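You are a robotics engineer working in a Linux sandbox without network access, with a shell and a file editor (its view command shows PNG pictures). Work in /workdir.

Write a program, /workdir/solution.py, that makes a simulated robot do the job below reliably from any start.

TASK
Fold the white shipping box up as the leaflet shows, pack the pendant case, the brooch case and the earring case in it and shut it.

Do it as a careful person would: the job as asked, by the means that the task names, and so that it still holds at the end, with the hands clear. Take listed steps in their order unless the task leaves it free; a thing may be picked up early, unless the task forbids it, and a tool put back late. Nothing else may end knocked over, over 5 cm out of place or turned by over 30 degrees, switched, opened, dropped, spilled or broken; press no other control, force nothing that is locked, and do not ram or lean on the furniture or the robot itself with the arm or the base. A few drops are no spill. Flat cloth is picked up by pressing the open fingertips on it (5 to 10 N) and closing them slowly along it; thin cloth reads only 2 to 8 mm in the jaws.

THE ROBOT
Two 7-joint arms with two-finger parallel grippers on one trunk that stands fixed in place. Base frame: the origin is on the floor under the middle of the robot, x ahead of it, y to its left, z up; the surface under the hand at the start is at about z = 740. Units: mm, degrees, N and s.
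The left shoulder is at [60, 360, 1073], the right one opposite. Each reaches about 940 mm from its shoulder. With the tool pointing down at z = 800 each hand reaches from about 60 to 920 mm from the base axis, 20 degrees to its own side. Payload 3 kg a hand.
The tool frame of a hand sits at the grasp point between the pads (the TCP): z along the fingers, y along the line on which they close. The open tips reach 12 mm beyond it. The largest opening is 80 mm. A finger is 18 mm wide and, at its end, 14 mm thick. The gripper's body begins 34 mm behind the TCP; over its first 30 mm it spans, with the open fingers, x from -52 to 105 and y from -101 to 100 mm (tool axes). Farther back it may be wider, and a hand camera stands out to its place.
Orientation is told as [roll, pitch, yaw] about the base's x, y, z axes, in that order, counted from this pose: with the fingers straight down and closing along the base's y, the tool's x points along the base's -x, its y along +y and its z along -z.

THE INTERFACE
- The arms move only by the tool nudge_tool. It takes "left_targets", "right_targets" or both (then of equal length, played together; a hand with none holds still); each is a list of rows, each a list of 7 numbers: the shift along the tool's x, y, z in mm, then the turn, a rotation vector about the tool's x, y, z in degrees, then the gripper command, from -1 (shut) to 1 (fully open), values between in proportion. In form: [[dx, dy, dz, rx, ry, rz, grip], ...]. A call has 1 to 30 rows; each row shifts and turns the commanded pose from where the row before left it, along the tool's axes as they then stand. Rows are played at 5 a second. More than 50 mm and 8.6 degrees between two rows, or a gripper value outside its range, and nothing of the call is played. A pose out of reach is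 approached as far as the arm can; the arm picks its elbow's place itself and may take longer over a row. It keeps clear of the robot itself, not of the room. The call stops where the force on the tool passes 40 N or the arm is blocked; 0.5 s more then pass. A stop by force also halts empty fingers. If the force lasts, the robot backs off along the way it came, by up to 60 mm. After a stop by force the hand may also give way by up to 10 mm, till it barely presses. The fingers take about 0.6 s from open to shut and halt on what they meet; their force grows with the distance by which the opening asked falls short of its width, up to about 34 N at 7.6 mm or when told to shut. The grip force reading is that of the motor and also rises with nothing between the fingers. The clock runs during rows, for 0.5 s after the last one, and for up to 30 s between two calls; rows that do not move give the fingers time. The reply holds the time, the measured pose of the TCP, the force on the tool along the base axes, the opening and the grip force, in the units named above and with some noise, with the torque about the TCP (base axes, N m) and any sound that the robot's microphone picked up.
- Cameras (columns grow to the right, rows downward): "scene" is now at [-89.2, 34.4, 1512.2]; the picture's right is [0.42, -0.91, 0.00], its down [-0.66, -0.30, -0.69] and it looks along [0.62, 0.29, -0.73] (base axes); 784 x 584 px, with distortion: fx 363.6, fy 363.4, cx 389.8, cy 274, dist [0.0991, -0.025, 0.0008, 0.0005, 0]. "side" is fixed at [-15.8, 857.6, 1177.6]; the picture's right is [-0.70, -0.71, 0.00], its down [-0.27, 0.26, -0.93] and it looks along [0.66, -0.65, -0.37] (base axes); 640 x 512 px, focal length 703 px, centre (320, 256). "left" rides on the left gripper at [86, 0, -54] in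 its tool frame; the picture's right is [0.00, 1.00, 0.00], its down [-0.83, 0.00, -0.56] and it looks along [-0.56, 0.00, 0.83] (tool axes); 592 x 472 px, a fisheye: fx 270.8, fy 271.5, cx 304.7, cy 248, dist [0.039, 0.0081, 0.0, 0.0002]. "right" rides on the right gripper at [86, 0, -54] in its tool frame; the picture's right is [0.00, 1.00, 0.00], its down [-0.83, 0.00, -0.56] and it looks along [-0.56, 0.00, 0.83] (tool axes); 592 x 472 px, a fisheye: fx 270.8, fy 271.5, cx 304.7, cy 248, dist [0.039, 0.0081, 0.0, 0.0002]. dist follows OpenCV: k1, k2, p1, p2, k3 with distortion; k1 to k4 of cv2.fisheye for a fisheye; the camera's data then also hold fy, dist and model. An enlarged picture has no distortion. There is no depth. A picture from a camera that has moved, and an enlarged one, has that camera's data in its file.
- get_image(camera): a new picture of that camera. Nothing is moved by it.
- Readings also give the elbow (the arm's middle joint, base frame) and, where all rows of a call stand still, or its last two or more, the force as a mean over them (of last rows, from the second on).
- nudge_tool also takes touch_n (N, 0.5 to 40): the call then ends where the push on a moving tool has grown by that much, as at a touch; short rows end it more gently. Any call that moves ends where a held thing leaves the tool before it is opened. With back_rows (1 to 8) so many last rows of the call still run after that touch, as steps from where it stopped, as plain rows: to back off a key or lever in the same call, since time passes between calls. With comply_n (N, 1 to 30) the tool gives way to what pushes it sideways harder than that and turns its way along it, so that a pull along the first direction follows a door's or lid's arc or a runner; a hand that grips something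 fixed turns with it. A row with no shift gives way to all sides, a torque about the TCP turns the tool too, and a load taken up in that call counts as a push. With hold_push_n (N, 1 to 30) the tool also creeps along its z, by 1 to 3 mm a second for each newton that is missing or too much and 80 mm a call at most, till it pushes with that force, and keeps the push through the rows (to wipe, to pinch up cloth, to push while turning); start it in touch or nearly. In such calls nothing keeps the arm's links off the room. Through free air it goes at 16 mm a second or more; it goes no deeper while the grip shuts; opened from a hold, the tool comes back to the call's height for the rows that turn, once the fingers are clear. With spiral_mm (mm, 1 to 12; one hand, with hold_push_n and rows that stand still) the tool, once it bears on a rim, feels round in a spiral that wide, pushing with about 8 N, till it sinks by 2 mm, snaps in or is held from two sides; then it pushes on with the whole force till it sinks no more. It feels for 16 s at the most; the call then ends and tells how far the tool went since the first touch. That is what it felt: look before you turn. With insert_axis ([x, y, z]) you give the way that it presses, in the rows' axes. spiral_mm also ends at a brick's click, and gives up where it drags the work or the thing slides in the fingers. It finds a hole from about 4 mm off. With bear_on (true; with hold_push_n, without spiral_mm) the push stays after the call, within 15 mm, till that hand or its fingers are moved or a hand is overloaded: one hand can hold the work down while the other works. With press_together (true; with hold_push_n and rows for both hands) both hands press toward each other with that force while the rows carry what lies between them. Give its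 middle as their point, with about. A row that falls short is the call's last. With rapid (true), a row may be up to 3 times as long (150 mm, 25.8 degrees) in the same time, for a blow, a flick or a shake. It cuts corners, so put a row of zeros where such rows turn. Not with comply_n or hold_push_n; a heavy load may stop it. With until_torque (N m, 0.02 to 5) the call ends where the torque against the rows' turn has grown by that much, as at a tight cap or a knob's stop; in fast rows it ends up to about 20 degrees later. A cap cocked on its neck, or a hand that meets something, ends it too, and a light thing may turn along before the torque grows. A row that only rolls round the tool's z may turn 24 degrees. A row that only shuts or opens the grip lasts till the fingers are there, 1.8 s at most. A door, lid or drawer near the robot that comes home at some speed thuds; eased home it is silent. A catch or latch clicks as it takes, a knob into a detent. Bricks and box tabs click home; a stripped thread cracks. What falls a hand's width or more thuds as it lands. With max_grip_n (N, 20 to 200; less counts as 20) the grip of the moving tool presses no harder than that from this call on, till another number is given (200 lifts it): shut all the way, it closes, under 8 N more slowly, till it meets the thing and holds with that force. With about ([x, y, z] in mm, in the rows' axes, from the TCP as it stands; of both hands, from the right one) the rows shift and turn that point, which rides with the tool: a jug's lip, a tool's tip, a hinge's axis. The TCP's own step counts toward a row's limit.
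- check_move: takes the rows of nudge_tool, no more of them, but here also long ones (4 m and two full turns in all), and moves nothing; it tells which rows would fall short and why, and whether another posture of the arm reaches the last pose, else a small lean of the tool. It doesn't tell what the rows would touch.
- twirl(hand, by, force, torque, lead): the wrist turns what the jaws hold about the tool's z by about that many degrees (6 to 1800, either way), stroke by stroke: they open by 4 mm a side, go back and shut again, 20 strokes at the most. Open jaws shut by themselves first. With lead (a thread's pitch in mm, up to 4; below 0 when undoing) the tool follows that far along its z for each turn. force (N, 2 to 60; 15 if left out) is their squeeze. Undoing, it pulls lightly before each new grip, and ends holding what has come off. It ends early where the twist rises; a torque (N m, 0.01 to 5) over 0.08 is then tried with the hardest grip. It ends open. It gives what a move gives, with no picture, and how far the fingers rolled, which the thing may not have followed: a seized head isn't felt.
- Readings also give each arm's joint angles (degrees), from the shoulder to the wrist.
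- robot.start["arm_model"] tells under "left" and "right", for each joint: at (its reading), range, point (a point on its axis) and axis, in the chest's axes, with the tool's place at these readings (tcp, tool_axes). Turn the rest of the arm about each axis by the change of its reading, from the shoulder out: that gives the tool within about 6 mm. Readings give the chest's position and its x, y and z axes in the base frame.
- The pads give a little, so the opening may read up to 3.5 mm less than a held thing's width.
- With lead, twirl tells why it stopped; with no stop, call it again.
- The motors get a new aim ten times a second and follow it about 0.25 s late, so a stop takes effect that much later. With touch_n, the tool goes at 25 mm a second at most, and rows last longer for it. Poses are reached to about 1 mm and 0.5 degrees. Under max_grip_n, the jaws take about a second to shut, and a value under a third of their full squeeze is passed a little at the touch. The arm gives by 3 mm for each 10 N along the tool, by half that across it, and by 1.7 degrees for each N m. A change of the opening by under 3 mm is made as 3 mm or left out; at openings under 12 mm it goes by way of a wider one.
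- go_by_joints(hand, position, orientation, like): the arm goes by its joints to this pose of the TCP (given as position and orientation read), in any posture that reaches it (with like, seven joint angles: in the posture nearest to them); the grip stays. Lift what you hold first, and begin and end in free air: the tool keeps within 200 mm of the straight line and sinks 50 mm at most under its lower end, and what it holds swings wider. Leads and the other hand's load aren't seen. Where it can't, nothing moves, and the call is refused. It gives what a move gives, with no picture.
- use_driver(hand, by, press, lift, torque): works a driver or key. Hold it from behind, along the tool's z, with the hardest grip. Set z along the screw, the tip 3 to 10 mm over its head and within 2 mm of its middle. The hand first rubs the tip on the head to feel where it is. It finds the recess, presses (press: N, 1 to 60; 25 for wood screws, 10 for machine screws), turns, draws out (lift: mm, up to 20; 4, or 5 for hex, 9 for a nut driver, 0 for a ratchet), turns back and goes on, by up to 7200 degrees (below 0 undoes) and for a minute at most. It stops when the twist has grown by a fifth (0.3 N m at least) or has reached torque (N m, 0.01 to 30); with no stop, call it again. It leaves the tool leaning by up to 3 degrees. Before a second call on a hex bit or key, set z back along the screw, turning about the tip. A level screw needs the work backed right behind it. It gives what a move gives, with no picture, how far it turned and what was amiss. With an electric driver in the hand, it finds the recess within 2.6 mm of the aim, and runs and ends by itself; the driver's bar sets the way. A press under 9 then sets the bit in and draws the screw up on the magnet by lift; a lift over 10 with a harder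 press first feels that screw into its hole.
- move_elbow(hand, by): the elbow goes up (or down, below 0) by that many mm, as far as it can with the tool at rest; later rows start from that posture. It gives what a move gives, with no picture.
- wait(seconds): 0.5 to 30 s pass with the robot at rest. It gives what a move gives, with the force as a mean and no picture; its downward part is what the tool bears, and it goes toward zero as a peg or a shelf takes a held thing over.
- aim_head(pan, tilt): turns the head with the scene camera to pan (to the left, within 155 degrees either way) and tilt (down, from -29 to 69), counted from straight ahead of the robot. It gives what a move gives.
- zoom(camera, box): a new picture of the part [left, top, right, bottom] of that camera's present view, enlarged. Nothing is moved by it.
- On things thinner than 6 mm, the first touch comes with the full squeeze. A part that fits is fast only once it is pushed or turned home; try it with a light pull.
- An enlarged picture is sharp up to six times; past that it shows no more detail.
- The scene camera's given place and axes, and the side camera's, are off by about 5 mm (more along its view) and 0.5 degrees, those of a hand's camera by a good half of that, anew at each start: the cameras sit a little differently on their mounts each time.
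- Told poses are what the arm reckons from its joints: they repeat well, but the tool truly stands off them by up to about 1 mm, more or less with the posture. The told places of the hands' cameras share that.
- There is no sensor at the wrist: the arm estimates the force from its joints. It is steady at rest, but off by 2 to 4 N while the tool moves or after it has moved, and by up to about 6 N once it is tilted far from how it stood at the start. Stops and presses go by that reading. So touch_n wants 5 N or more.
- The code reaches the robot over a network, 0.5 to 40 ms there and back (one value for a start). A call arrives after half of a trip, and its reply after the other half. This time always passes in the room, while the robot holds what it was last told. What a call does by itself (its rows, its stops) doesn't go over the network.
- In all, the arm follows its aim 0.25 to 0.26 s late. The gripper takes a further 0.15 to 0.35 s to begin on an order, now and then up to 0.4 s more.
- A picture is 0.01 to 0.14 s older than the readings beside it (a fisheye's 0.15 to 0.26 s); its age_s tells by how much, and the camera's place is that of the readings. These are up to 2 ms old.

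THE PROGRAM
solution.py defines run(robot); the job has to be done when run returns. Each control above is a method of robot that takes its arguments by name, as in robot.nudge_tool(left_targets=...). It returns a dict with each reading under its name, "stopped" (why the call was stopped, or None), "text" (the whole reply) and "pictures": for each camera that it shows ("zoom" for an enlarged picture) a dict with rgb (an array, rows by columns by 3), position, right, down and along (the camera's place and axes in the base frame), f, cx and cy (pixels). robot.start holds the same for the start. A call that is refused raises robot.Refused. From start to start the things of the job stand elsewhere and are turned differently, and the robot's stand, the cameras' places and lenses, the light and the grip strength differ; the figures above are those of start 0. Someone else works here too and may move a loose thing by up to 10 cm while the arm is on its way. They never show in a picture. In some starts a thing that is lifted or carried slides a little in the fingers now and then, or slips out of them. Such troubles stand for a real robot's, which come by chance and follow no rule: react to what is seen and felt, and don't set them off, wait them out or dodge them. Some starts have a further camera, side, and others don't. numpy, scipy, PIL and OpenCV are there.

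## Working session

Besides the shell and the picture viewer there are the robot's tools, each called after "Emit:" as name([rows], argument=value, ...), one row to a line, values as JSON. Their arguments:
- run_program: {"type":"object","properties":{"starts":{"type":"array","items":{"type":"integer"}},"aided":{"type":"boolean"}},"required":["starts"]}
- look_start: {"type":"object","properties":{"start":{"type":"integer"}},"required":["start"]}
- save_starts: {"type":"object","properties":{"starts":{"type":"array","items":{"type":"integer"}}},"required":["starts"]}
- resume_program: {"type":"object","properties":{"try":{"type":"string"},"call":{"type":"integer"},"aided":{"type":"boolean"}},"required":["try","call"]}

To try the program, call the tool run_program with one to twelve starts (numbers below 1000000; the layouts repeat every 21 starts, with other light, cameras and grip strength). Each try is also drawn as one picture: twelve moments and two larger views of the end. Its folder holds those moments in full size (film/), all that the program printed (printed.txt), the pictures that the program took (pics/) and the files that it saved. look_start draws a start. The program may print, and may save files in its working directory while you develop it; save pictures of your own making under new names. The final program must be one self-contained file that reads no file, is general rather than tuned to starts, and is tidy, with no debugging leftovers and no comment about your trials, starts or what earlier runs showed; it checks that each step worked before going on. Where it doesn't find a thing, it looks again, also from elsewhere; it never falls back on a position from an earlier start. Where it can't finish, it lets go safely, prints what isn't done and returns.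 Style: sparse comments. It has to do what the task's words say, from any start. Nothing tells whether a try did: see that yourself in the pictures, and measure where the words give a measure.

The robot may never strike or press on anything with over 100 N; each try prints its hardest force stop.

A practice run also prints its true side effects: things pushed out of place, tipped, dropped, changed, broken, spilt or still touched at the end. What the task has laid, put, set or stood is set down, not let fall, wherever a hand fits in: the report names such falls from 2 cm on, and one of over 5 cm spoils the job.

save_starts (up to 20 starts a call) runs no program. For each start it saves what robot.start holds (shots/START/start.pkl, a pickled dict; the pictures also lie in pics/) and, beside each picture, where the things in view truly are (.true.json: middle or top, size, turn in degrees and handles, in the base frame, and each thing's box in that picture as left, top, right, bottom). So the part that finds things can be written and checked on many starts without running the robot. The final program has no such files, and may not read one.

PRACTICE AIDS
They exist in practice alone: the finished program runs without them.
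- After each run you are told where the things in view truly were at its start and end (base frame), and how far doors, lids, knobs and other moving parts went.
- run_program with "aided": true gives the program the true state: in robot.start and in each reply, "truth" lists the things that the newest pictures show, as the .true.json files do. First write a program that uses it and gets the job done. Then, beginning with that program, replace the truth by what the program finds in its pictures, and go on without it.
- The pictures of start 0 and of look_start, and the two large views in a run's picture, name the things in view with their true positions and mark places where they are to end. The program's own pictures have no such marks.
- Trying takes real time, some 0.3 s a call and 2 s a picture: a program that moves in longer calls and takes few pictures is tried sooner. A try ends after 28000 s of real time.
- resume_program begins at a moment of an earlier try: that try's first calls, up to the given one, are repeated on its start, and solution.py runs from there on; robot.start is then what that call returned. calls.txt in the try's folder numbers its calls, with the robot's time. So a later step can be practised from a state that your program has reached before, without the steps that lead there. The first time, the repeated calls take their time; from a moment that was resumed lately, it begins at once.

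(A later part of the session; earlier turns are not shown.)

View /workdir/v/m1.png

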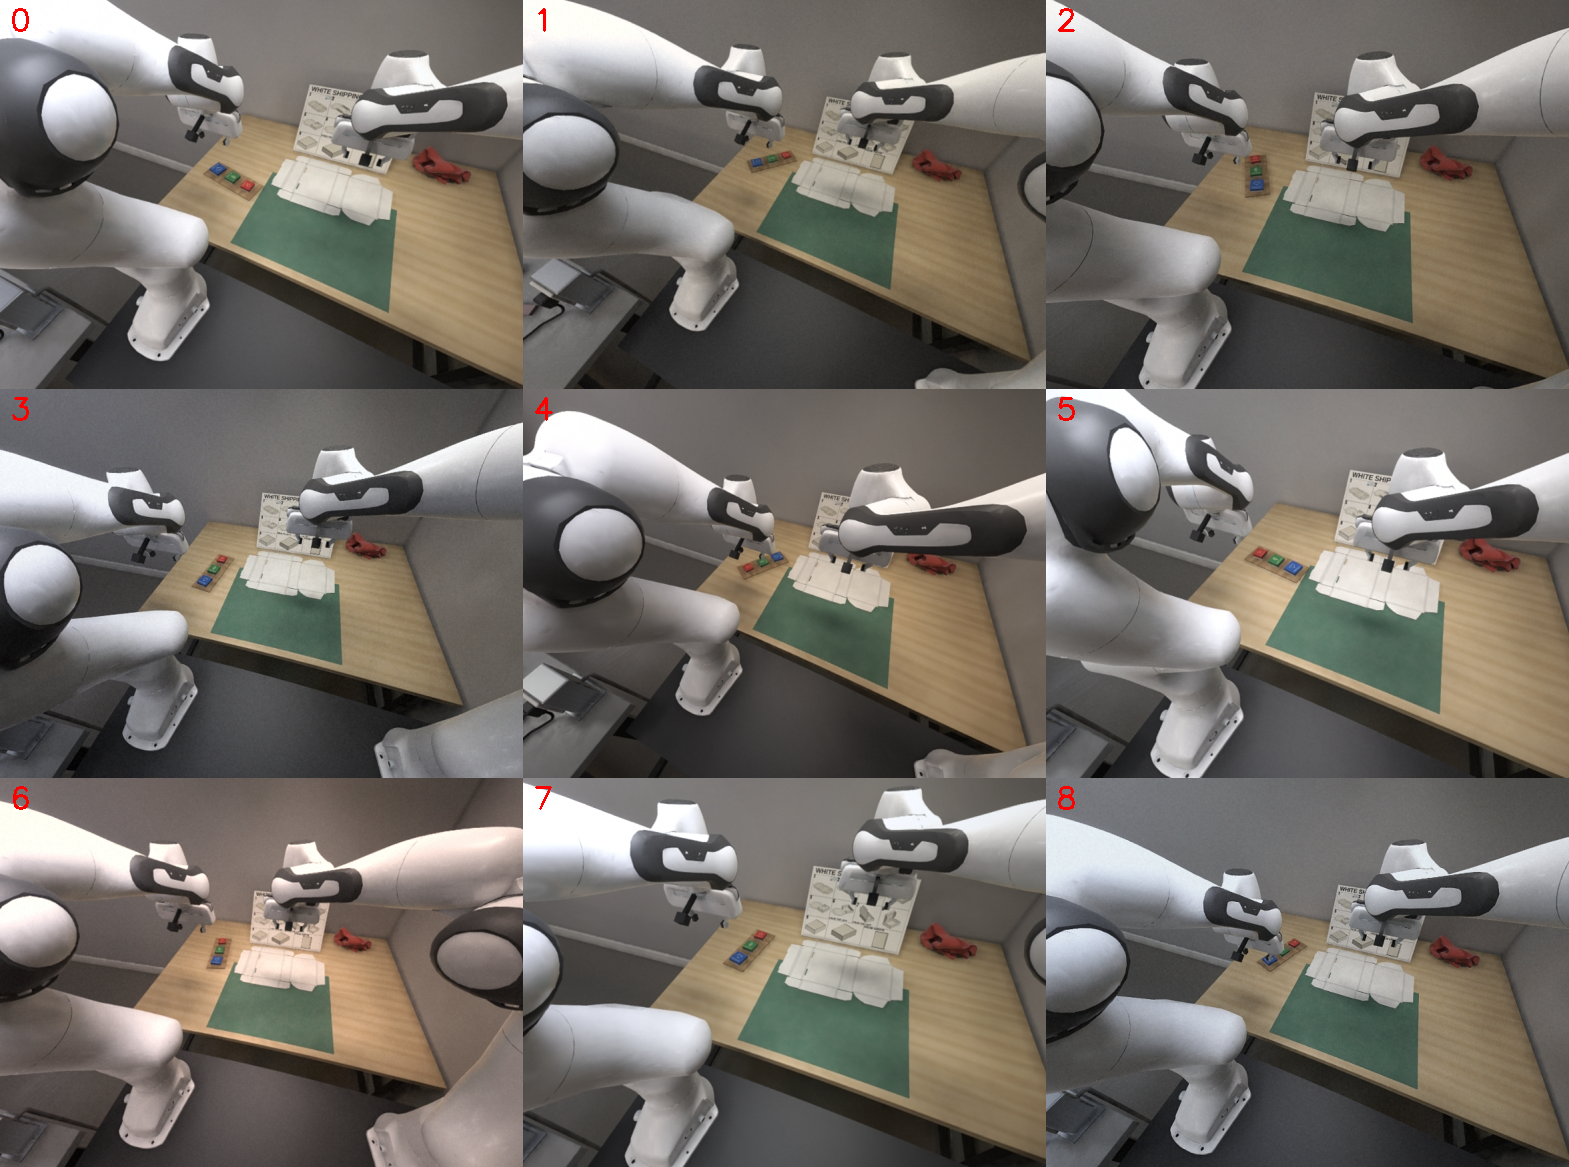

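View /workdir/v/m2.png

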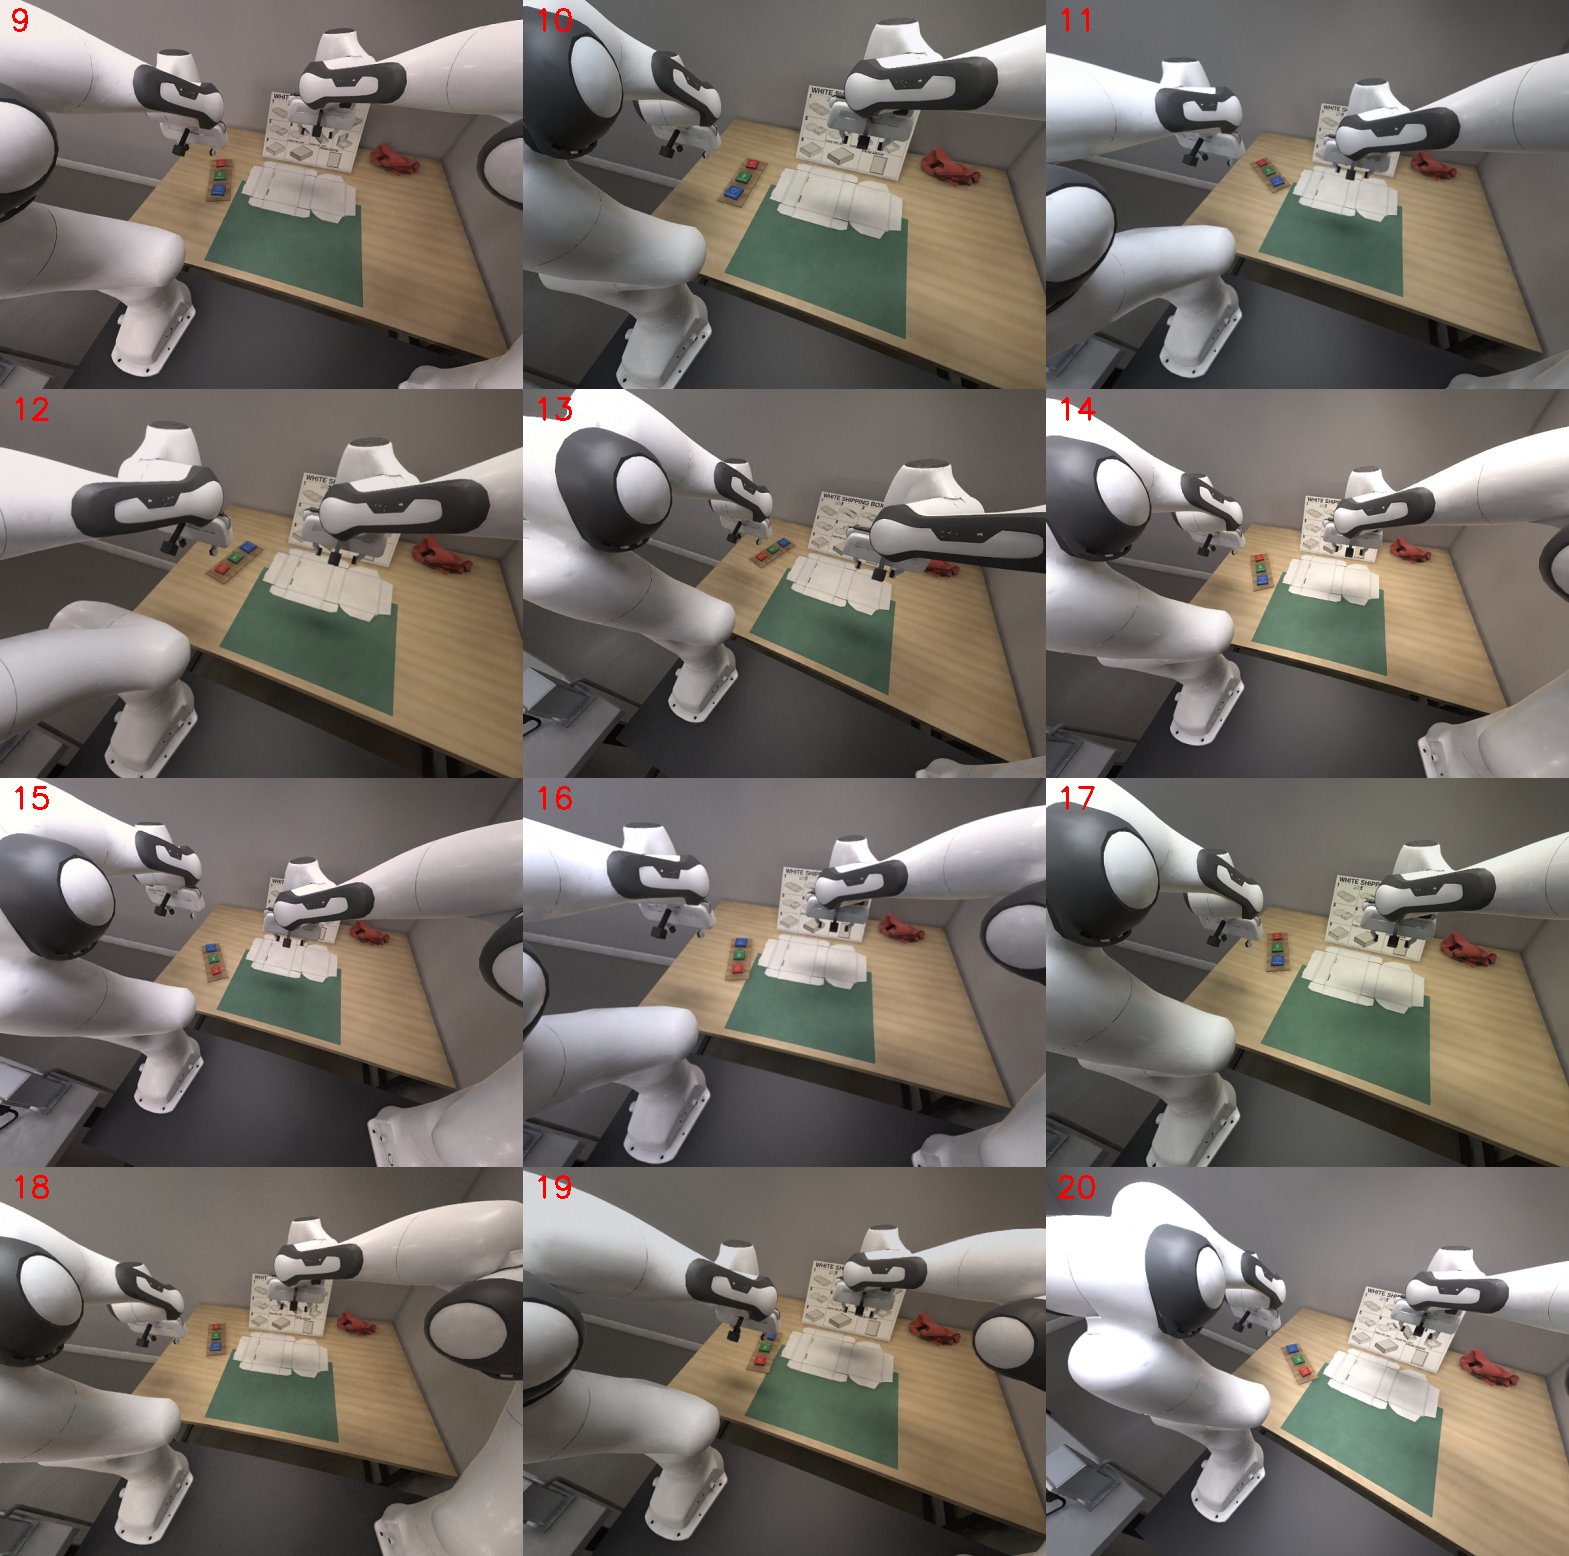

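```bash
cd /workdir; mkdir -p src; cat > src/base0.py <<'EOF'
import numpy as np, cv2, pickle
from scipy.spatial.transform import Rotation as Rot

R0 = np.diag([-1.0, 1.0, -1.0])
def rpy(r, p, y):
    return Rot.from_euler('xyz', [r, p, y], degrees=True).as_matrix() @ R0

class Bot:
    def __init__(s, robot):
        s.r = robot; s.last = robot.start
        s.g = {h: robot.start[h+'_grip_width']/40-1 for h in ('left','right')}
    def pose(s, h):
        return np.array(s.last[h+'_position'], float), rpy(*s.last[h+'_orientation'])
    def rows(s, h, p1, R1, g, step=40, ang=7, n=None):
        p, R = s.pose(h)
        rv = Rot.from_matrix(R.T @ R1).as_rotvec(degrees=True)
        n = n or int(max(1, np.ceil(np.linalg.norm(p1-p)/step), np.ceil(np.linalg.norm(rv)/ang)))
        out = []
        for i in range(n):
            out.append([*(R.T @ (p1-p)/n), *(rv/n), g])
            R = R @ Rot.from_rotvec(rv/n, degrees=True).as_matrix()
        return [[float(x) for x in r] for r in out]
    def go(s, h, p, R=None, w=None, step=40, ang=7, **kw):
        if w is not None: s.g[h] = w/40-1
        R = s.pose(h)[1] if R is None else R
        rows = s.rows(h, np.array(p, float), R, s.g[h], step, ang)
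        while rows:
            s.last = s.r.nudge_tool(**{h+'_targets': rows[:30]}, **kw)
            rows = rows[30:]
            if s.last['stopped']: break
        print(h, p, '->', s.last[h+'_position'], s.last[h+'_orientation'], s.last[h+'_contact_force'], s.last[h+'_grip_width'], s.last['stopped'], list(s.last.get('pictures') or []))
        return s.last
EOF
cat src/base0.py > solution.py; cat >> solution.py <<'EOF'
def proj(c, P):
    d = np.array(P, float) - c['position']
    x = np.array([[d @ c['right'], d @ c['down'], d @ c['along']]])
    K = np.array([[c['f'],0,c['cx']],[0,c.get('fy',c['f']),c['cy']],[0,0,1]])
    return cv2.projectPoints(x, np.zeros(3), np.zeros(3), K, np.array(c.get('dist', [0]*5), float))[0].ravel()
def run(robot):
    b = Bot(robot)
    r = b.go('right', [500, -400, 1050])
    print(r['text']); print(r.keys())
    r = robot.aim_head(pan=3, tilt=35); print(r['text'])
    c = robot.get_image(camera='scene')['pictures']['scene']
    u, v = proj(c, [930, 60, 873])
    def z(cam, u, v, w, h):
        r = robot.zoom(camera=cam, box=[int(u-w/2), int(v-h/2), int(u+w/2), int(v+h/2)])
        print(r['text'], {k:(x if k!='rgb' else x.shape) for k,x in r['pictures']['zoom'].items()})
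    z('scene', u, v, 170, 130)
    u, v = proj(c, [670, 60, 741])
    z('scene', u, v, 220, 150)
    b.go('right', [760, 60, 930], rpy(0, -40, 0))
    robot.get_image(camera='right')
    z('right', 304, 220, 400, 300)
    for du in (-100, 100):
        for dv in (-60, 60):
            z('right', 304+du, 220+dv, 220, 160)
    b.go('right', [700, 60, 950], rpy(0, 30, 0))
    robot.get_image(camera='right')
    for du in (-150, 0, 150):
        z('right', 304+du, 220, 240, 300)
EOF
```

```text
(no output)
```

Emit:
run_program(starts=[0], aided=true)

```text
start 0: the program ran to its end; ended at 11 s after 17 calls; force stops 0; side effects: none; picture: runs/003_start0/film.png
truly, at the start (base frame, mm): white shipping box middle [670.0, 120.0, 741.0], turned -180.0 degrees; pendant case middle [551.0, 537.0, 756.0], turned 163.0 degrees; white shipping box inside top [670.0, 118.0, 743.0], turned -180.0 degrees; brooch case middle [533.0, 454.0, 756.0], turned 168.0 degrees; earring case middle [516.0, 373.0, 756.0], turned 173.0 degrees; white shipping box right back ear middle [550.0, 25.0, 741.0], turned to 0.0 degrees (shut 90.0, open 0.0); white shipping box right lid wing middle [560.0, -69.0, 741.0], turned to 0.0 degrees (shut 90.0, open 0.0); order board middle [533.0, 454.0, 743.0], turned 168.0 degrees; white shipping box right side middle [549.0, 120.0, 741.0], turned to 0.0 degrees (shut 90.0, open 0.0); white shipping box back wall middle [670.0, 24.0, 741.0], turned to -0.0 degrees (shut 90.0, open 0.0); white shipping box lid middle [670.0, -66.0, 741.0], turned to 0.0 degrees (shut 90.0, open 0.0); white shipping box lid flap middle [670.0, -152.0, 741.0], turned to 0.0 degrees (shut 90.0, open 0.0); white shipping box right front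 ear middle [549.0, 217.0, 741.0], turned to -0.0 degrees (shut 90.0, open 0.0); white shipping box left lid wing middle [780.0, -69.0, 741.0], turned to 0.0 degrees (shut 90.0, open 0.0); white shipping box left back ear middle [790.0, 25.0, 741.0], turned to 0.0 degrees (shut 90.0, open 0.0); white shipping box front wall middle [670.0, 216.0, 741.0], turned to -0.0 degrees (shut 90.0, open 0.0)
truly, at the end (base frame, mm): white shipping box middle [670.0, 120.0, 741.0], turned -180.0 degrees; pendant case middle [551.0, 537.0, 756.0], turned 163.0 degrees; white shipping box inside top [670.0, 118.0, 743.0], turned -180.0 degrees; brooch case middle [533.0, 454.0, 756.0], turned 168.0 degrees; earring case middle [516.0, 373.0, 756.0], turned 173.0 degrees; white shipping box back wall middle [670.0, 24.0, 741.0], turned to -0.0 degrees (shut 90.0, open 0.0); white shipping box left back ear middle [790.0, 25.0, 741.0], turned to 0.0 degrees (shut 90.0, open 0.0); white shipping box left side middle [791.0, 120.0, 741.0], turned to 0.0 degrees (shut 90.0, open 0.0); box leaflet middle [932.0, 74.0, 873.0], turned -89.0 degrees; white shipping box lid middle [670.0, -66.0, 741.0], turned to 0.0 degrees (shut 90.0, open 0.0); white shipping box left lid wing middle [780.0, -69.0, 741.0], turned to 0.0 degrees (shut 90.0, open 0.0); white shipping box front wall middle [670.0, 216.0, 741.0], turned to -0.0 degrees (shut 90.0, open 0.0); white shipping box right back ear middle [550.0, 25.0, 741.0], turned to 0.0 degrees (shut 90.0, open 0.0); white shipping box left front ear middle [790.0, 217.0, 741.0], turned to -0.0 degrees (shut 90.0, open 0.0); white shipping box right side middle [549.0, 120.0, 741.0], turned to 0.0 degrees (shut 90.0, open 0.0); white shipping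 box wall top middle [670.0, 243.0, 741.0], turned to -0.0 degrees (shut 90.0, open 0.0)
truly, parts that move: white shipping box right back ear turns from 90 (shut) to 0 (open) degrees: 0 at the start, 0 to 0 on the way, 0 at the end; white shipping box right lid wing turns from 90 (shut) to 0 (open) degrees: 0 at the start, 0 to 0 on the way, 0 at the end; white shipping box right side turns from 90 (shut) to 0 (open) degrees: 0 at the start, 0 to 0 on the way, 0 at the end; white shipping box back wall turns from 90 (shut) to 0 (open) degrees: -0 at the start, -0 to -0 on the way, -0 at the end; white shipping box lid turns from 90 (shut) to 0 (open) degrees: 0 at the start, 0 to 0 on the way, 0 at the end; white shipping box lid flap turns from 90 (shut) to 0 (open) degrees: 0 at the start, 0 to 0 on the way, 0 at the end; white shipping box right front ear turns from 90 (shut) to 0 (open) degrees: -0 at the start, -0 to -0 on the way, -0 at the end; white shipping box left lid wing turns from 90 (shut) to 0 (open) degrees: 0 at the start, 0 to 0 on the way, 0 at the end
f its own {'position': array([660.3,  58.6, 912.8]), 'right': array([-1.6e-03,  1.0e+00,  2.0e-04]), 'down': array([2.749e-01, 3.000e-04, 9.615e-01]), 'along': array([ 0.9615,  0.0016, -0.2749]), 'f': 284.2, 'cx': 297.3, 'cy': 345.2, 'age_s': 0.162, 'rgb': (592, 592, 3)}
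1.91 times; it has an f, cx and cy of its own {'position': array([660.3,  58.6, 912.8]), 'right': array([-1.5e-03,  1.0e+00,  2.0e-04]), 'down': array([2.749e-01, 3.000e-04, 9.615e-01]), 'along': array([ 0.9615,  0.0016, -0.2749]), 'f': 518.4, 'cx': 571.6, 'cy': 530.8, 'age_s': 0.182, 'rgb': (592, 592, 3)}
2.09 times; it has an f, cx and cy of its own {'position': array([660.3,  58.6, 912.8]), 'right': array([-1.5e-03,  1.0e+00,  2.0e-04]), 'down': array([2.749e-01, 3.000e-04, 9.615e-01]), 'along': array([ 0.9615,  0.0016, -0.2749]), 'f': 565.1, 'cx': 571.4, 'cy': 205.9, 'age_s': 0.169, 'rgb': (592, 592, 3)}
1.92 times; it has an f, cx and cy of its own {'position': array([660.3,  58.6, 912.8]), 'right': array([-1.5e-03,  1.0e+00,  2.0e-04]), 'down': array([2.749e-01, 3.000e-04, 9.615e-01]), 'along': array([ 0.9615,  0.0016, -0.2749]), 'f': 520.9, 'cx': 23.0, 'cy': 531.2, 'age_s': 0.189, 'rgb': (592, 592, 3)}
2.10 times; it has an f, cx and cy of its own {'position': array([660.3,  58.6, 912.8]), 'right': array([-1.5e-03,  1.0e+00,  2.0e-04]), 'down': array([2.749e-01, 3.000e-04, 9.615e-01]), 'along': array([ 0.9615,  0.0015, -0.2749]), 'f': 567.6, 'cx': 23.5, 'cy': 205.8, 'age_s': 0.175, 'rgb': (592, 592, 3)}
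right [700, 60, 950] -> [716.7, 59.3, 942.3] [-0.1, 7.1, -0.3] [0.3, 0.1, 0.9] 80.0 None []
0.77 times; it has an f, cx and cy of its own {'position': array([ 637.9,   59.4, 1006.4]), 'right': array([ 0.0039,  1.    , -0.0013]), 'down': array([ 0.8905, -0.0029,  0.4551]), 'along': array([ 0.4551, -0.0029, -0.8905]), 'f': 208.0, 'cx': 446.0, 'cy': 446.0, 'age_s': 0.178, 'rgb': (592, 592, 3)}
1.66 times; it has an f, cx and cy of its own {'position': array([ 637.9,   59.4, 1006.4]), 'right': array([ 0.0039,  1.    , -0.0013]), 'down': array([ 0.8905, -0.0029,  0.4551]), 'along': array([ 0.4551, -0.0029, -0.8905]), 'f': 450.0, 'cx': 297.5, 'cy': 362.5, 'age_s': 0.165, 'rgb': (592, 592, 3)}
0.77 times; it has an f, cx and cy of its own {'position': array([ 637.9,   59.4, 1006.3]), 'right': array([ 0.0039,  1.    , -0.0013]), 'down': array([ 0.8905, -0.0029,  0.4551]), 'along': array([ 0.4551, -0.0029, -0.8905]), 'f': 208.3, 'cx': 145.2, 'cy': 446.5, 'age_s': 0.185, 'rgb': (592, 592, 3)}
```

```bash
cd /workdir/runs/003_start0; ls . pics film; cut -c1-300 printed.txt | head -40; cat calls.txt | cut -c1-200
```

```text
.:
calls.txt
film
film.png
pics
printed.txt
solution.py

film:
00_0s.png
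01_0s.png
02_4s.png
03_4s.png
04_4s.png
05_4s.png
06_11s.png
07_11s.png
08_11s.png
09_11s.png
10_11s.png
11_11s.png

pics:
000_left.json
000_left.png
000_right.json
000_right.png
000_scene.json
000_scene.png
000_side.json
000_side.png
003_scene.json
003_scene.png
004_zoom.json
004_zoom.png
005_zoom.json
005_zoom.png
007_right.json
007_right.png
008_zoom.json
008_zoom.png
009_zoom.json
009_zoom.png
010_zoom.json
010_zoom.png
011_zoom.json
011_zoom.png
012_zoom.json
012_zoom.png
015_right.json
015_right.png
016_zoom.json
016_zoom.png
017_zoom.json
017_zoom.png
018_zoom.json
018_zoom.png
right [500, -400, 1050] -> [498.8, -400.5, 1050.7] [0.2, -0.1, 0.1] [0.5, 1.1, 0.3] 80.0 None []
t: 2.6
left_position: [436.5, 442.2, 1035.1]
left_orientation: [0.0, 0.0, 0.0]
left_contact_force: [1.8, 0.2, 0.5]
left_wrist_torque: [-0.07, 0.05, -0.01]
left_grip_width: 80.0
left_grip_force: 0.2
left_joint angles: [-14.6, -26.2, 2.3, 150.9, 1.2, 55.3, -13.3]
left_elbow: [-2.1, 339.9, 1393.0]
right_position: [498.8, -400.5, 1050.7]
right_orientation: [0.2, -0.1, 0.1]
right_contact_force: [0.5, 1.1, 0.3]
right_wrist_torque: [-0.39, -0.03, -0.04]
right_grip_width: 80.0
right_grip_force: 0.1
right_joint angles: [10.1, -17.6, -14.8, 140.3, -5.1, 56.8, -1.4]
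right_elbow: [44.0, -384.0, 1398.1]
right joints allow a turn about the tool's z of: [120.0, -250.0]
chest position: [-0.1, 0.1, 1073.0]
chest axes: [[1.0, -0.0001, 0.0], [0.0001, 1.0, -0.0001], [0.0, 0.0001, 1.0]]
head pan, tilt: [24.7, 46.6]
dict_keys(['stopped', 'text', 't', 'left_position', 'left_orientation', 'left_contact_force', 'left_wrist_torque', 'left_grip_width', 'left_grip_force', 'left_joint angles', 'left_elbow', 'right_position', 'right_orientation', 'right_contact_force', 'right_wrist_torque', 'right_grip_width', 'right_g
t: 3.8
left_position: [436.6, 441.9, 1035.2]
left_orientation: [0.0, 0.0, 0.0]
left_contact_force: [2.1, 0.6, 0.5]
left_wrist_torque: [-0.06, 0.11, 0.01]
left_grip_width: 80.0
left_grip_force: 0.2
left_joint angles: [-14.6, -26.2, 2.3, 150.9, 1.2, 55.3, -13.2]
left_elbow: [-2.1, 339.9, 1393.0]
right_position: [498.8, -400.0, 1050.2]
right_orientation: [0.0, 0.0, 0.0]
right_contact_force: [-0.3, 1.7, 0.2]
right_wrist_torque: [-0.42, -0.03, -0.16]
right_grip_width: 80.0
right_grip_force: 0.1
right_joint angles: [10.1, -17.6, -14.7, 140.3, -5.3, 56.8, -1.1]
right_elbow: [45.1, -384.1, 1398.0]
1 2.6 s nudge_tool
2 3.8 s aim_head
3 3.9 s get_image
4 3.9 s zoom
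5 3.9 s zoom
6 8.0 s nudge_tool
7 8.0 s get_image
8 8.1 s zoom
9 8.1 s zoom
10 8.1 s zoom
11 8.1 s zoom
12 8.1 s zoom
13 11.2 s nudge_tool
14 11.3 s get_image
15 11.3 s zoom
16 11.3 s zoom
17 11.3 s zoom
```

View /workdir/runs/003_start0/film.png

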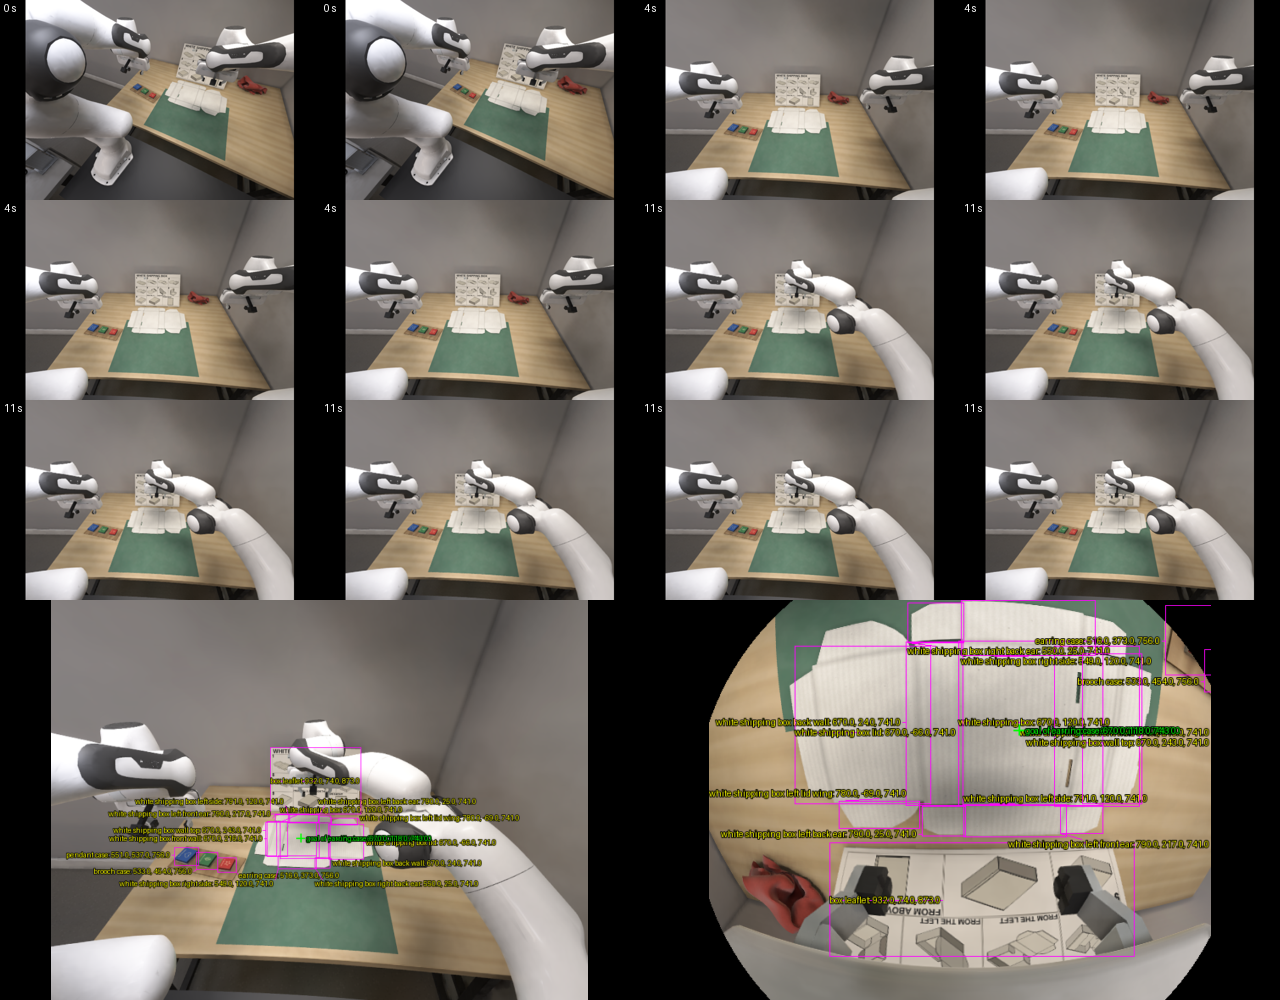

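View /workdir/runs/003_start0/pics/004_zoom.png

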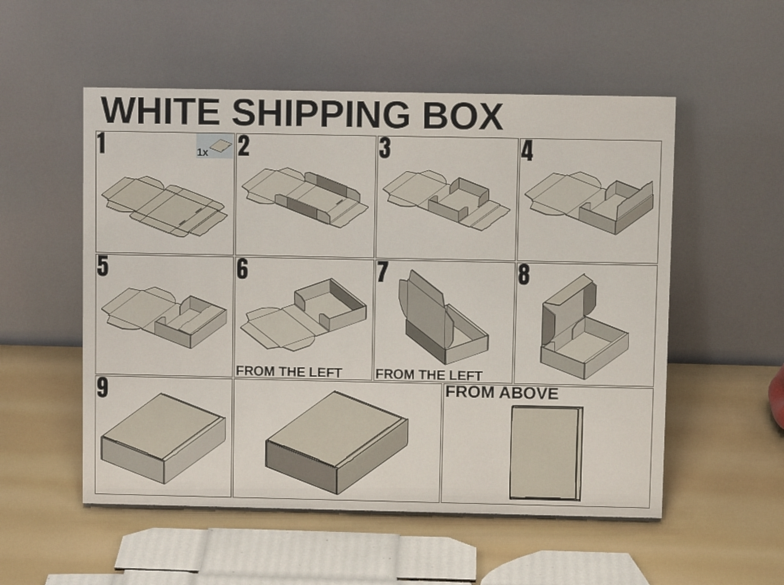

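View /workdir/runs/003_start0/pics/005_zoom.png

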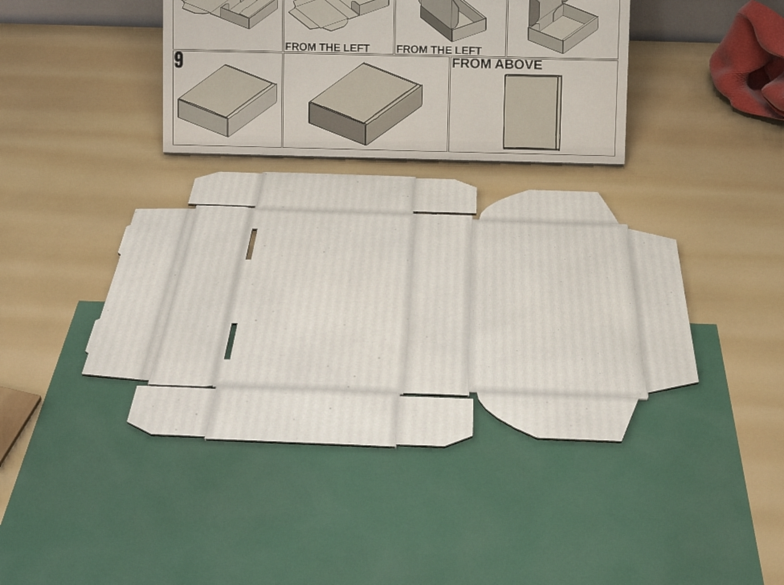

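View /workdir/runs/003_start0/pics/007_right.png

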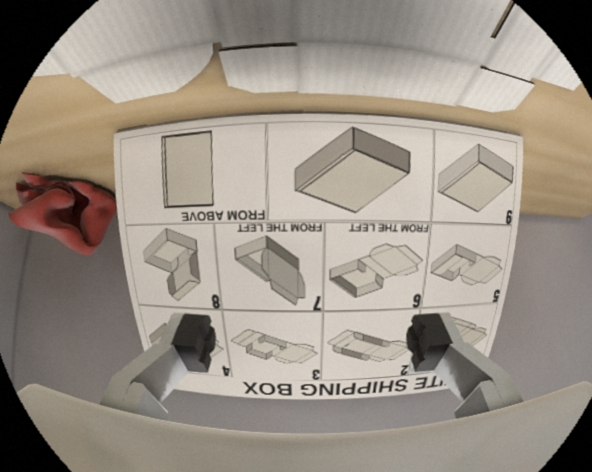

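```bash
cd /workdir; cat src/base0.py > solution.py; cat >> solution.py <<'EOF'
def proj(c, P):
    d = np.array(P, float) - c['position']
    x = np.array([[d @ c['right'], d @ c['down'], d @ c['along']]])
    K = np.array([[c['f'],0,c['cx']],[0,c.get('fy',c['f']),c['cy']],[0,0,1]])
    if c.get('model')=='fisheye':
        return cv2.fisheye.projectPoints(x[None], np.zeros(3), np.zeros(3), K, np.array(c['dist'], float))[0].ravel()
    return cv2.projectPoints(x, np.zeros(3), np.zeros(3), K, np.array(c.get('dist', [0]*5), float))[0].ravel()
def run(robot):
    b = Bot(robot)
    print([t for t in robot.start['truth'] if 'leaflet' in t['name']])
    def z(cam, u, v, w, h):
        r = robot.zoom(camera=cam, box=[int(u-w/2), int(v-h/2), int(u+w/2), int(v+h/2)])
        return r
    b.go('right', [700, 70, 930], rpy(0, -40, 0))
    c = robot.get_image(camera='right')['pictures']['right']
    for (x,zz) in ((915,930),(885,865)):
        for y in (215, 120, 25, -75):
            u,v = proj(c,[x,y,zz])
            z('right', u, v, 110, 110)
    for y in (230,120,0,-100):
        for x in (600, 720):
            b.go('right', [x, y, 860], rpy(0, 0, 0))
            r = robot.get_image(camera='right')
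            u,v = proj(r['pictures']['right'],[x,y,743])
            z('right', u, v-20, 240, 240)
    b.go('right', [400, 0, 900], rpy(0, 0, 0))
    r = robot.get_image(camera='right')
    b.go('right', [400, -400, 1000], rpy(0, 0, 0))
    robot.aim_head(pan=0, tilt=55)
    r = robot.get_image(camera='scene')
    print(r['truth'])
EOF
```

```text
(no output)
```

Emit:
run_program(starts=[0], aided=true)

```text
start 0: the program ran to its end; ended at 21 s after 39 calls; force stops 0; side effects: none; picture: runs/004_start0/film.png
truly, at the start (base frame, mm): white shipping box middle [670.0, 120.0, 741.0], turned -180.0 degrees; pendant case middle [551.0, 537.0, 756.0], turned 163.0 degrees; white shipping box inside top [670.0, 118.0, 743.0], turned -180.0 degrees; brooch case middle [533.0, 454.0, 756.0], turned 168.0 degrees; earring case middle [516.0, 373.0, 756.0], turned 173.0 degrees; white shipping box right back ear middle [550.0, 25.0, 741.0], turned to 0.0 degrees (shut 90.0, open 0.0); white shipping box right lid wing middle [560.0, -69.0, 741.0], turned to 0.0 degrees (shut 90.0, open 0.0); order board middle [533.0, 454.0, 743.0], turned 168.0 degrees; white shipping box right side middle [549.0, 120.0, 741.0], turned to 0.0 degrees (shut 90.0, open 0.0); white shipping box back wall middle [670.0, 24.0, 741.0], turned to -0.0 degrees (shut 90.0, open 0.0); white shipping box lid middle [670.0, -66.0, 741.0], turned to 0.0 degrees (shut 90.0, open 0.0); white shipping box lid flap middle [670.0, -152.0, 741.0], turned to 0.0 degrees (shut 90.0, open 0.0); white shipping box right front ear middle [549.0, 217.0, 741.0], turned to -0.0 degrees (shut 90.0, open 0.0); white shipping box left lid wing middle [780.0, -69.0, 741.0],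 turned to 0.0 degrees (shut 90.0, open 0.0); white shipping box left back ear middle [790.0, 25.0, 741.0], turned to 0.0 degrees (shut 90.0, open 0.0); white shipping box front wall middle [670.0, 216.0, 741.0], turned to -0.0 degrees (shut 90.0, open 0.0)
truly, at the end (base frame, mm): white shipping box middle [670.0, 120.0, 741.0], turned -180.0 degrees; pendant case middle [551.0, 537.0, 756.0], turned 163.0 degrees; white shipping box inside top [670.0, 118.0, 743.0], turned -180.0 degrees; brooch case middle [533.0, 454.0, 756.0], turned 168.0 degrees; earring case middle [516.0, 373.0, 756.0], turned 173.0 degrees; order board middle [533.0, 454.0, 743.0], turned 168.0 degrees; white shipping box right front ear middle [549.0, 217.0, 741.0], turned to -0.0 degrees (shut 90.0, open 0.0); white shipping box inner wall middle [670.0, 270.0, 741.0], turned to 0.0 degrees (shut 90.0, open 0.0); white shipping box wall top middle [670.0, 243.0, 741.0], turned to -0.0 degrees (shut 90.0, open 0.0); white shipping box front wall middle [670.0, 216.0, 741.0], turned to -0.0 degrees (shut 90.0, open 0.0); white shipping box lid flap middle [670.0, -152.0, 741.0], turned to 0.0 degrees (shut 90.0, open 0.0); white shipping box right lid wing middle [560.0, -69.0, 741.0], turned to 0.0 degrees (shut 90.0, open 0.0)
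truly, parts that move: white shipping box right back ear turns from 90 (shut) to 0 (open) degrees: 0 at the start, 0 to 0 on the way, 0 at the end; white shipping box right lid wing turns from 90 (shut) to 0 (open) degrees: 0 at the start, 0 to 0 on the way, 0 at the end; white shipping box right side turns from 90 (shut) to 0 (open) degrees: 0 at the start, 0 to 0 on the way, 0 at the end; white shipping box back wall turns from 90 (shut) to 0 (open) degrees: -0 at the start, -0 to -0 on the way, -0 at the end; white shipping box lid turns from 90 (shut) to 0 (open) degrees: 0 at the start, 0 to 0 on the way, 0 at the end; white shipping box lid flap turns from 90 (shut) to 0 (open) degrees: 0 at the start, 0 to 0 on the way, 0 at the end; white shipping box right front ear turns from 90 (shut) to 0 (open) degrees: -0 at the start, -0 to -0 on the way, -0 at the end; white shipping box left lid wing turns from 90 (shut) to 0 (open) degrees: 0 at the start, 0 to 0 on the way, 0 at the end
 []
right [600, -100, 860] -> [601.1, -98.6, 859.7] [-0.1, -0.1, 0.0] [0.4, 1.0, 0.6] 80.0 None []
right [720, -100, 860] -> [719.6, -99.9, 860.1] [0.3, 0.1, 0.1] [-0.5, -0.4, -0.9] 80.0 None []
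right [400, 0, 900] -> [399.5, -0.4, 899.4] [-0.3, -0.2, 0.0] [1.1, 0.6, -0.9] 80.0 None []
right [400, -400, 1000] -> [401.2, -400.3, 997.8] [0.4, 0.1, -0.1] [-1.9, 1.8, 0.6] 80.0 None []
[{'name': 'white shipping box', 'centre': [670.0, 120.0, 741.0], 'size': [193.0, 143.0, 3.0], 'yaw': -180.0, 'tilt': 0, 'foot_top_z': [740.0, 743.0]}, {'name': 'pendant case', 'centre': [551.0, 537.0, 756.0], 'size': [54.0, 54.0, 20.0], 'yaw': 163.0, 'tilt': 0, 'foot_top_z': [746.0, 766.0]}, {'name': 'white shipping box inside', 'top': [670.0, 118.0, 743.0], 'size': [166.0, 106.0], 'yaw': -180.0}, {'name': 'brooch case', 'centre': [533.0, 454.0, 756.0], 'size': [50.0, 50.0, 20.0], 'yaw': 168.0, 'tilt': 0, 'foot_top_z': [746.0, 766.0]}, {'name': 'earring case', 'centre': [516.0, 373.0, 756.0], 'size': [44.0, 44.0, 20.0], 'yaw': 173.0, 'tilt': 0, 'foot_top_z': [746.0, 766.0]}, {'name': 'order board', 'centre': [533.0, 454.0, 743.0], 'size': [100.0, 260.0, 6.0], 'yaw': 168.0, 'tilt': 0, 'foot_top_z': [740.0, 746.0]}, {'name': 'white shipping box right front ear', 'centre': [549.0, 217.0, 741.0], 'handles': [[554.0, 240.0, 741.0]], 'moves': 'turns', 'axis': [1.0, 0.0, 0.0], 'pivot': [549.0, 188.0, 741.0], 'now': -0.0, 'shut_open': [90.0, 0.0]}, {'name': 'white shipping box inner wall', 'centre': [670.0, 270.0, 741.0], 'handles': [[670.0, 286.0, 741.0]], 'moves': 'turns', 'axis': [1.0, 0.0, 0.0], 'pivot': [670.0, 246.0, 741.0], 'now': 0.0, 'shut_open': [90.0, 0.0]}, {'name': 'white shipping box wall top', 'centre': [670.0, 243.0, 741.0], 'moves': 'turns', 'axis': [1.0, 0.0, 0.0], 'pivot': [670.0, 240.0, 741.0], 'now': -0.0, 'shut_open': [90.0, 0.0]}, {'name': 'white shipping box front wall', 'centre': [670.0, 216.0, 741.0], 'moves': 'turns', 'axis': [1.0, 0.0, 0.0], 'pivot': [670.0, 192.0,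 741.0], 'now': -0.0, 'shut_open': [90.0, 0.0]}, {'name': 'white shipping box lid flap', 'centre': [670.0, -152.0, 741.0], 'handles': [[670.0, -165.0, 741.0]], 'moves': 'turns', 'axis': [-1.0, 0.0, 0.0], 'pivot': [670.0, -133.0, 741.0], 'now': 0.0, 'shut_open': [90.0, 0.0]}, {'name': 'white shipping box right lid wing', 'centre': [560.0, -69.0, 741.0], 'handles': [[546.0, -80.0, 741.0]], 'moves': 'turns', 'axis': [0.0, 1.0, 0.0], 'pivot': [578.0, -66.0, 741.0], 'now': 0.0, 'shut_open': [90.0, 0.0]}]
```

```bash
cd /workdir; head -1 runs/004_start0/printed.txt; ls runs/004_start0/pics/*.png | xargs -n1 basename | tr '\n' ' '; cat > tools.py <<'EOF'
import cv2, json, numpy as np, glob
def load(path):
    c = json.load(open(path.replace('.png','.json')))
    for k in ('position','right','down','along'): c[k]=np.array(c[k],float)
    c['rgb']=cv2.imread(path)[:,:,::-1].copy()
    return c
def proj(c,P):
    P=np.asarray(P,float); d=P-c['position']
    x,y,z=d@c['right'],d@c['down'],d@c['along']
    k=c.get('dist'); fy=c.get('fy',c['f'])
    if c.get('model')=='fisheye':
        r=np.hypot(x,y)+1e-9; t=np.arctan2(r,z); td=t*(1+k[0]*t**2+k[1]*t**4+k[2]*t**6+k[3]*t**8)
        a,b=x/r*td,y/r*td
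    else:
        a,b=x/z,y/z
        if k is not None:
            r2=a*a+b*b; s=1+k[0]*r2+k[1]*r2**2+k[4]*r2**3
            a,b=a*s+2*k[2]*a*b+k[3]*(r2+2*a*a), b*s+k[2]*(r2+2*b*b)+2*k[3]*a*b
    return np.stack([a*c['f']+c['cx'],b*fy+c['cy']],-1)
def ortho(c,x0,x1,y0,y1,z,s):
    X,Y=np.meshgrid(np.arange(x1,x0,-1/s),np.arange(y1,y0,-1/s),indexing='ij')
    uv=proj(c,np.stack([X,Y,np.full_like(X,z)],-1)).astype(np.float32)
    return cv2.remap(c['rgb'],uv[...,0],uv[...,1],cv2.INTER_CUBIC)
def grid(im,x0,x1,y0,y1,s,step=20):
    im=im.copy()
    for x in range(int(np.ceil(x0/step))*step,x1,step):
        v=int((x1-x)*s); cv2.line(im,(0,v),(12,v),(255,0,0),1); cv2.putText(im,str(x),(12,v+4),0,.4,(255,0,0),1)
        for y in range(int(np.ceil(y0/step))*step,y1,step): cv2.circle(im,(int((y1-y)*s),v),1,(255,0,0),-1)
    for y in range(int(np.ceil(y0/step))*step,y1,step):
        u=int((y1-y)*s); cv2.putText(im,str(y),(u-10,12),0,.4,(255,0,0),1)
    return im
def save(p,im): cv2.imwrite(p,np.ascontiguousarray(im[:,:,::-1]))
def montage(paths,out,cols=3,w=None,rot=False,label=True):
    ims=[]
    for p in paths:
        im=cv2.imread(p)
        if rot: im=im[::-1,::-1].copy()
        if w: im=cv2.resize(im,(w,int(im.shape[0]*w/im.shape[1])),interpolation=cv2.INTER_AREA)
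        if label: cv2.putText(im,p.split('/')[-1][:-4],(4,16),0,.5,(0,0,255),1)
        ims.append(im)
    H=max(i.shape[0] for i in ims); W=max(i.shape[1] for i in ims)
    rows=(len(ims)+cols-1)//cols; M=np.zeros((rows*H,cols*W,3),np.uint8)
    for k,im in enumerate(ims): M[k//cols*H:k//cols*H+im.shape[0],k%cols*W:k%cols*W+im.shape[1]]=im
    cv2.imwrite(out,M)
EOF
python3 -c "
from tools import *
montage([f'runs/004_start0/pics/{i:03d}_zoom.png' for i in range(3,11)],'v/a.png',4,480,rot=True)
"
```

```text
[]
000_left.png 000_right.png 000_scene.png 000_side.png 002_right.png 003_zoom.png 004_zoom.png 005_zoom.png 006_zoom.png 007_zoom.png 008_zoom.png 009_zoom.png 010_zoom.png 012_right.png 013_zoom.png 015_right.png 016_zoom.png 019_right.png 020_zoom.png 022_right.png 023_zoom.png 025_right.png 026_zoom.png 028_right.png 029_zoom.png 032_right.png 033_zoom.png 035_right.png 036_zoom.png 038_right.png 042_scene.png 
```

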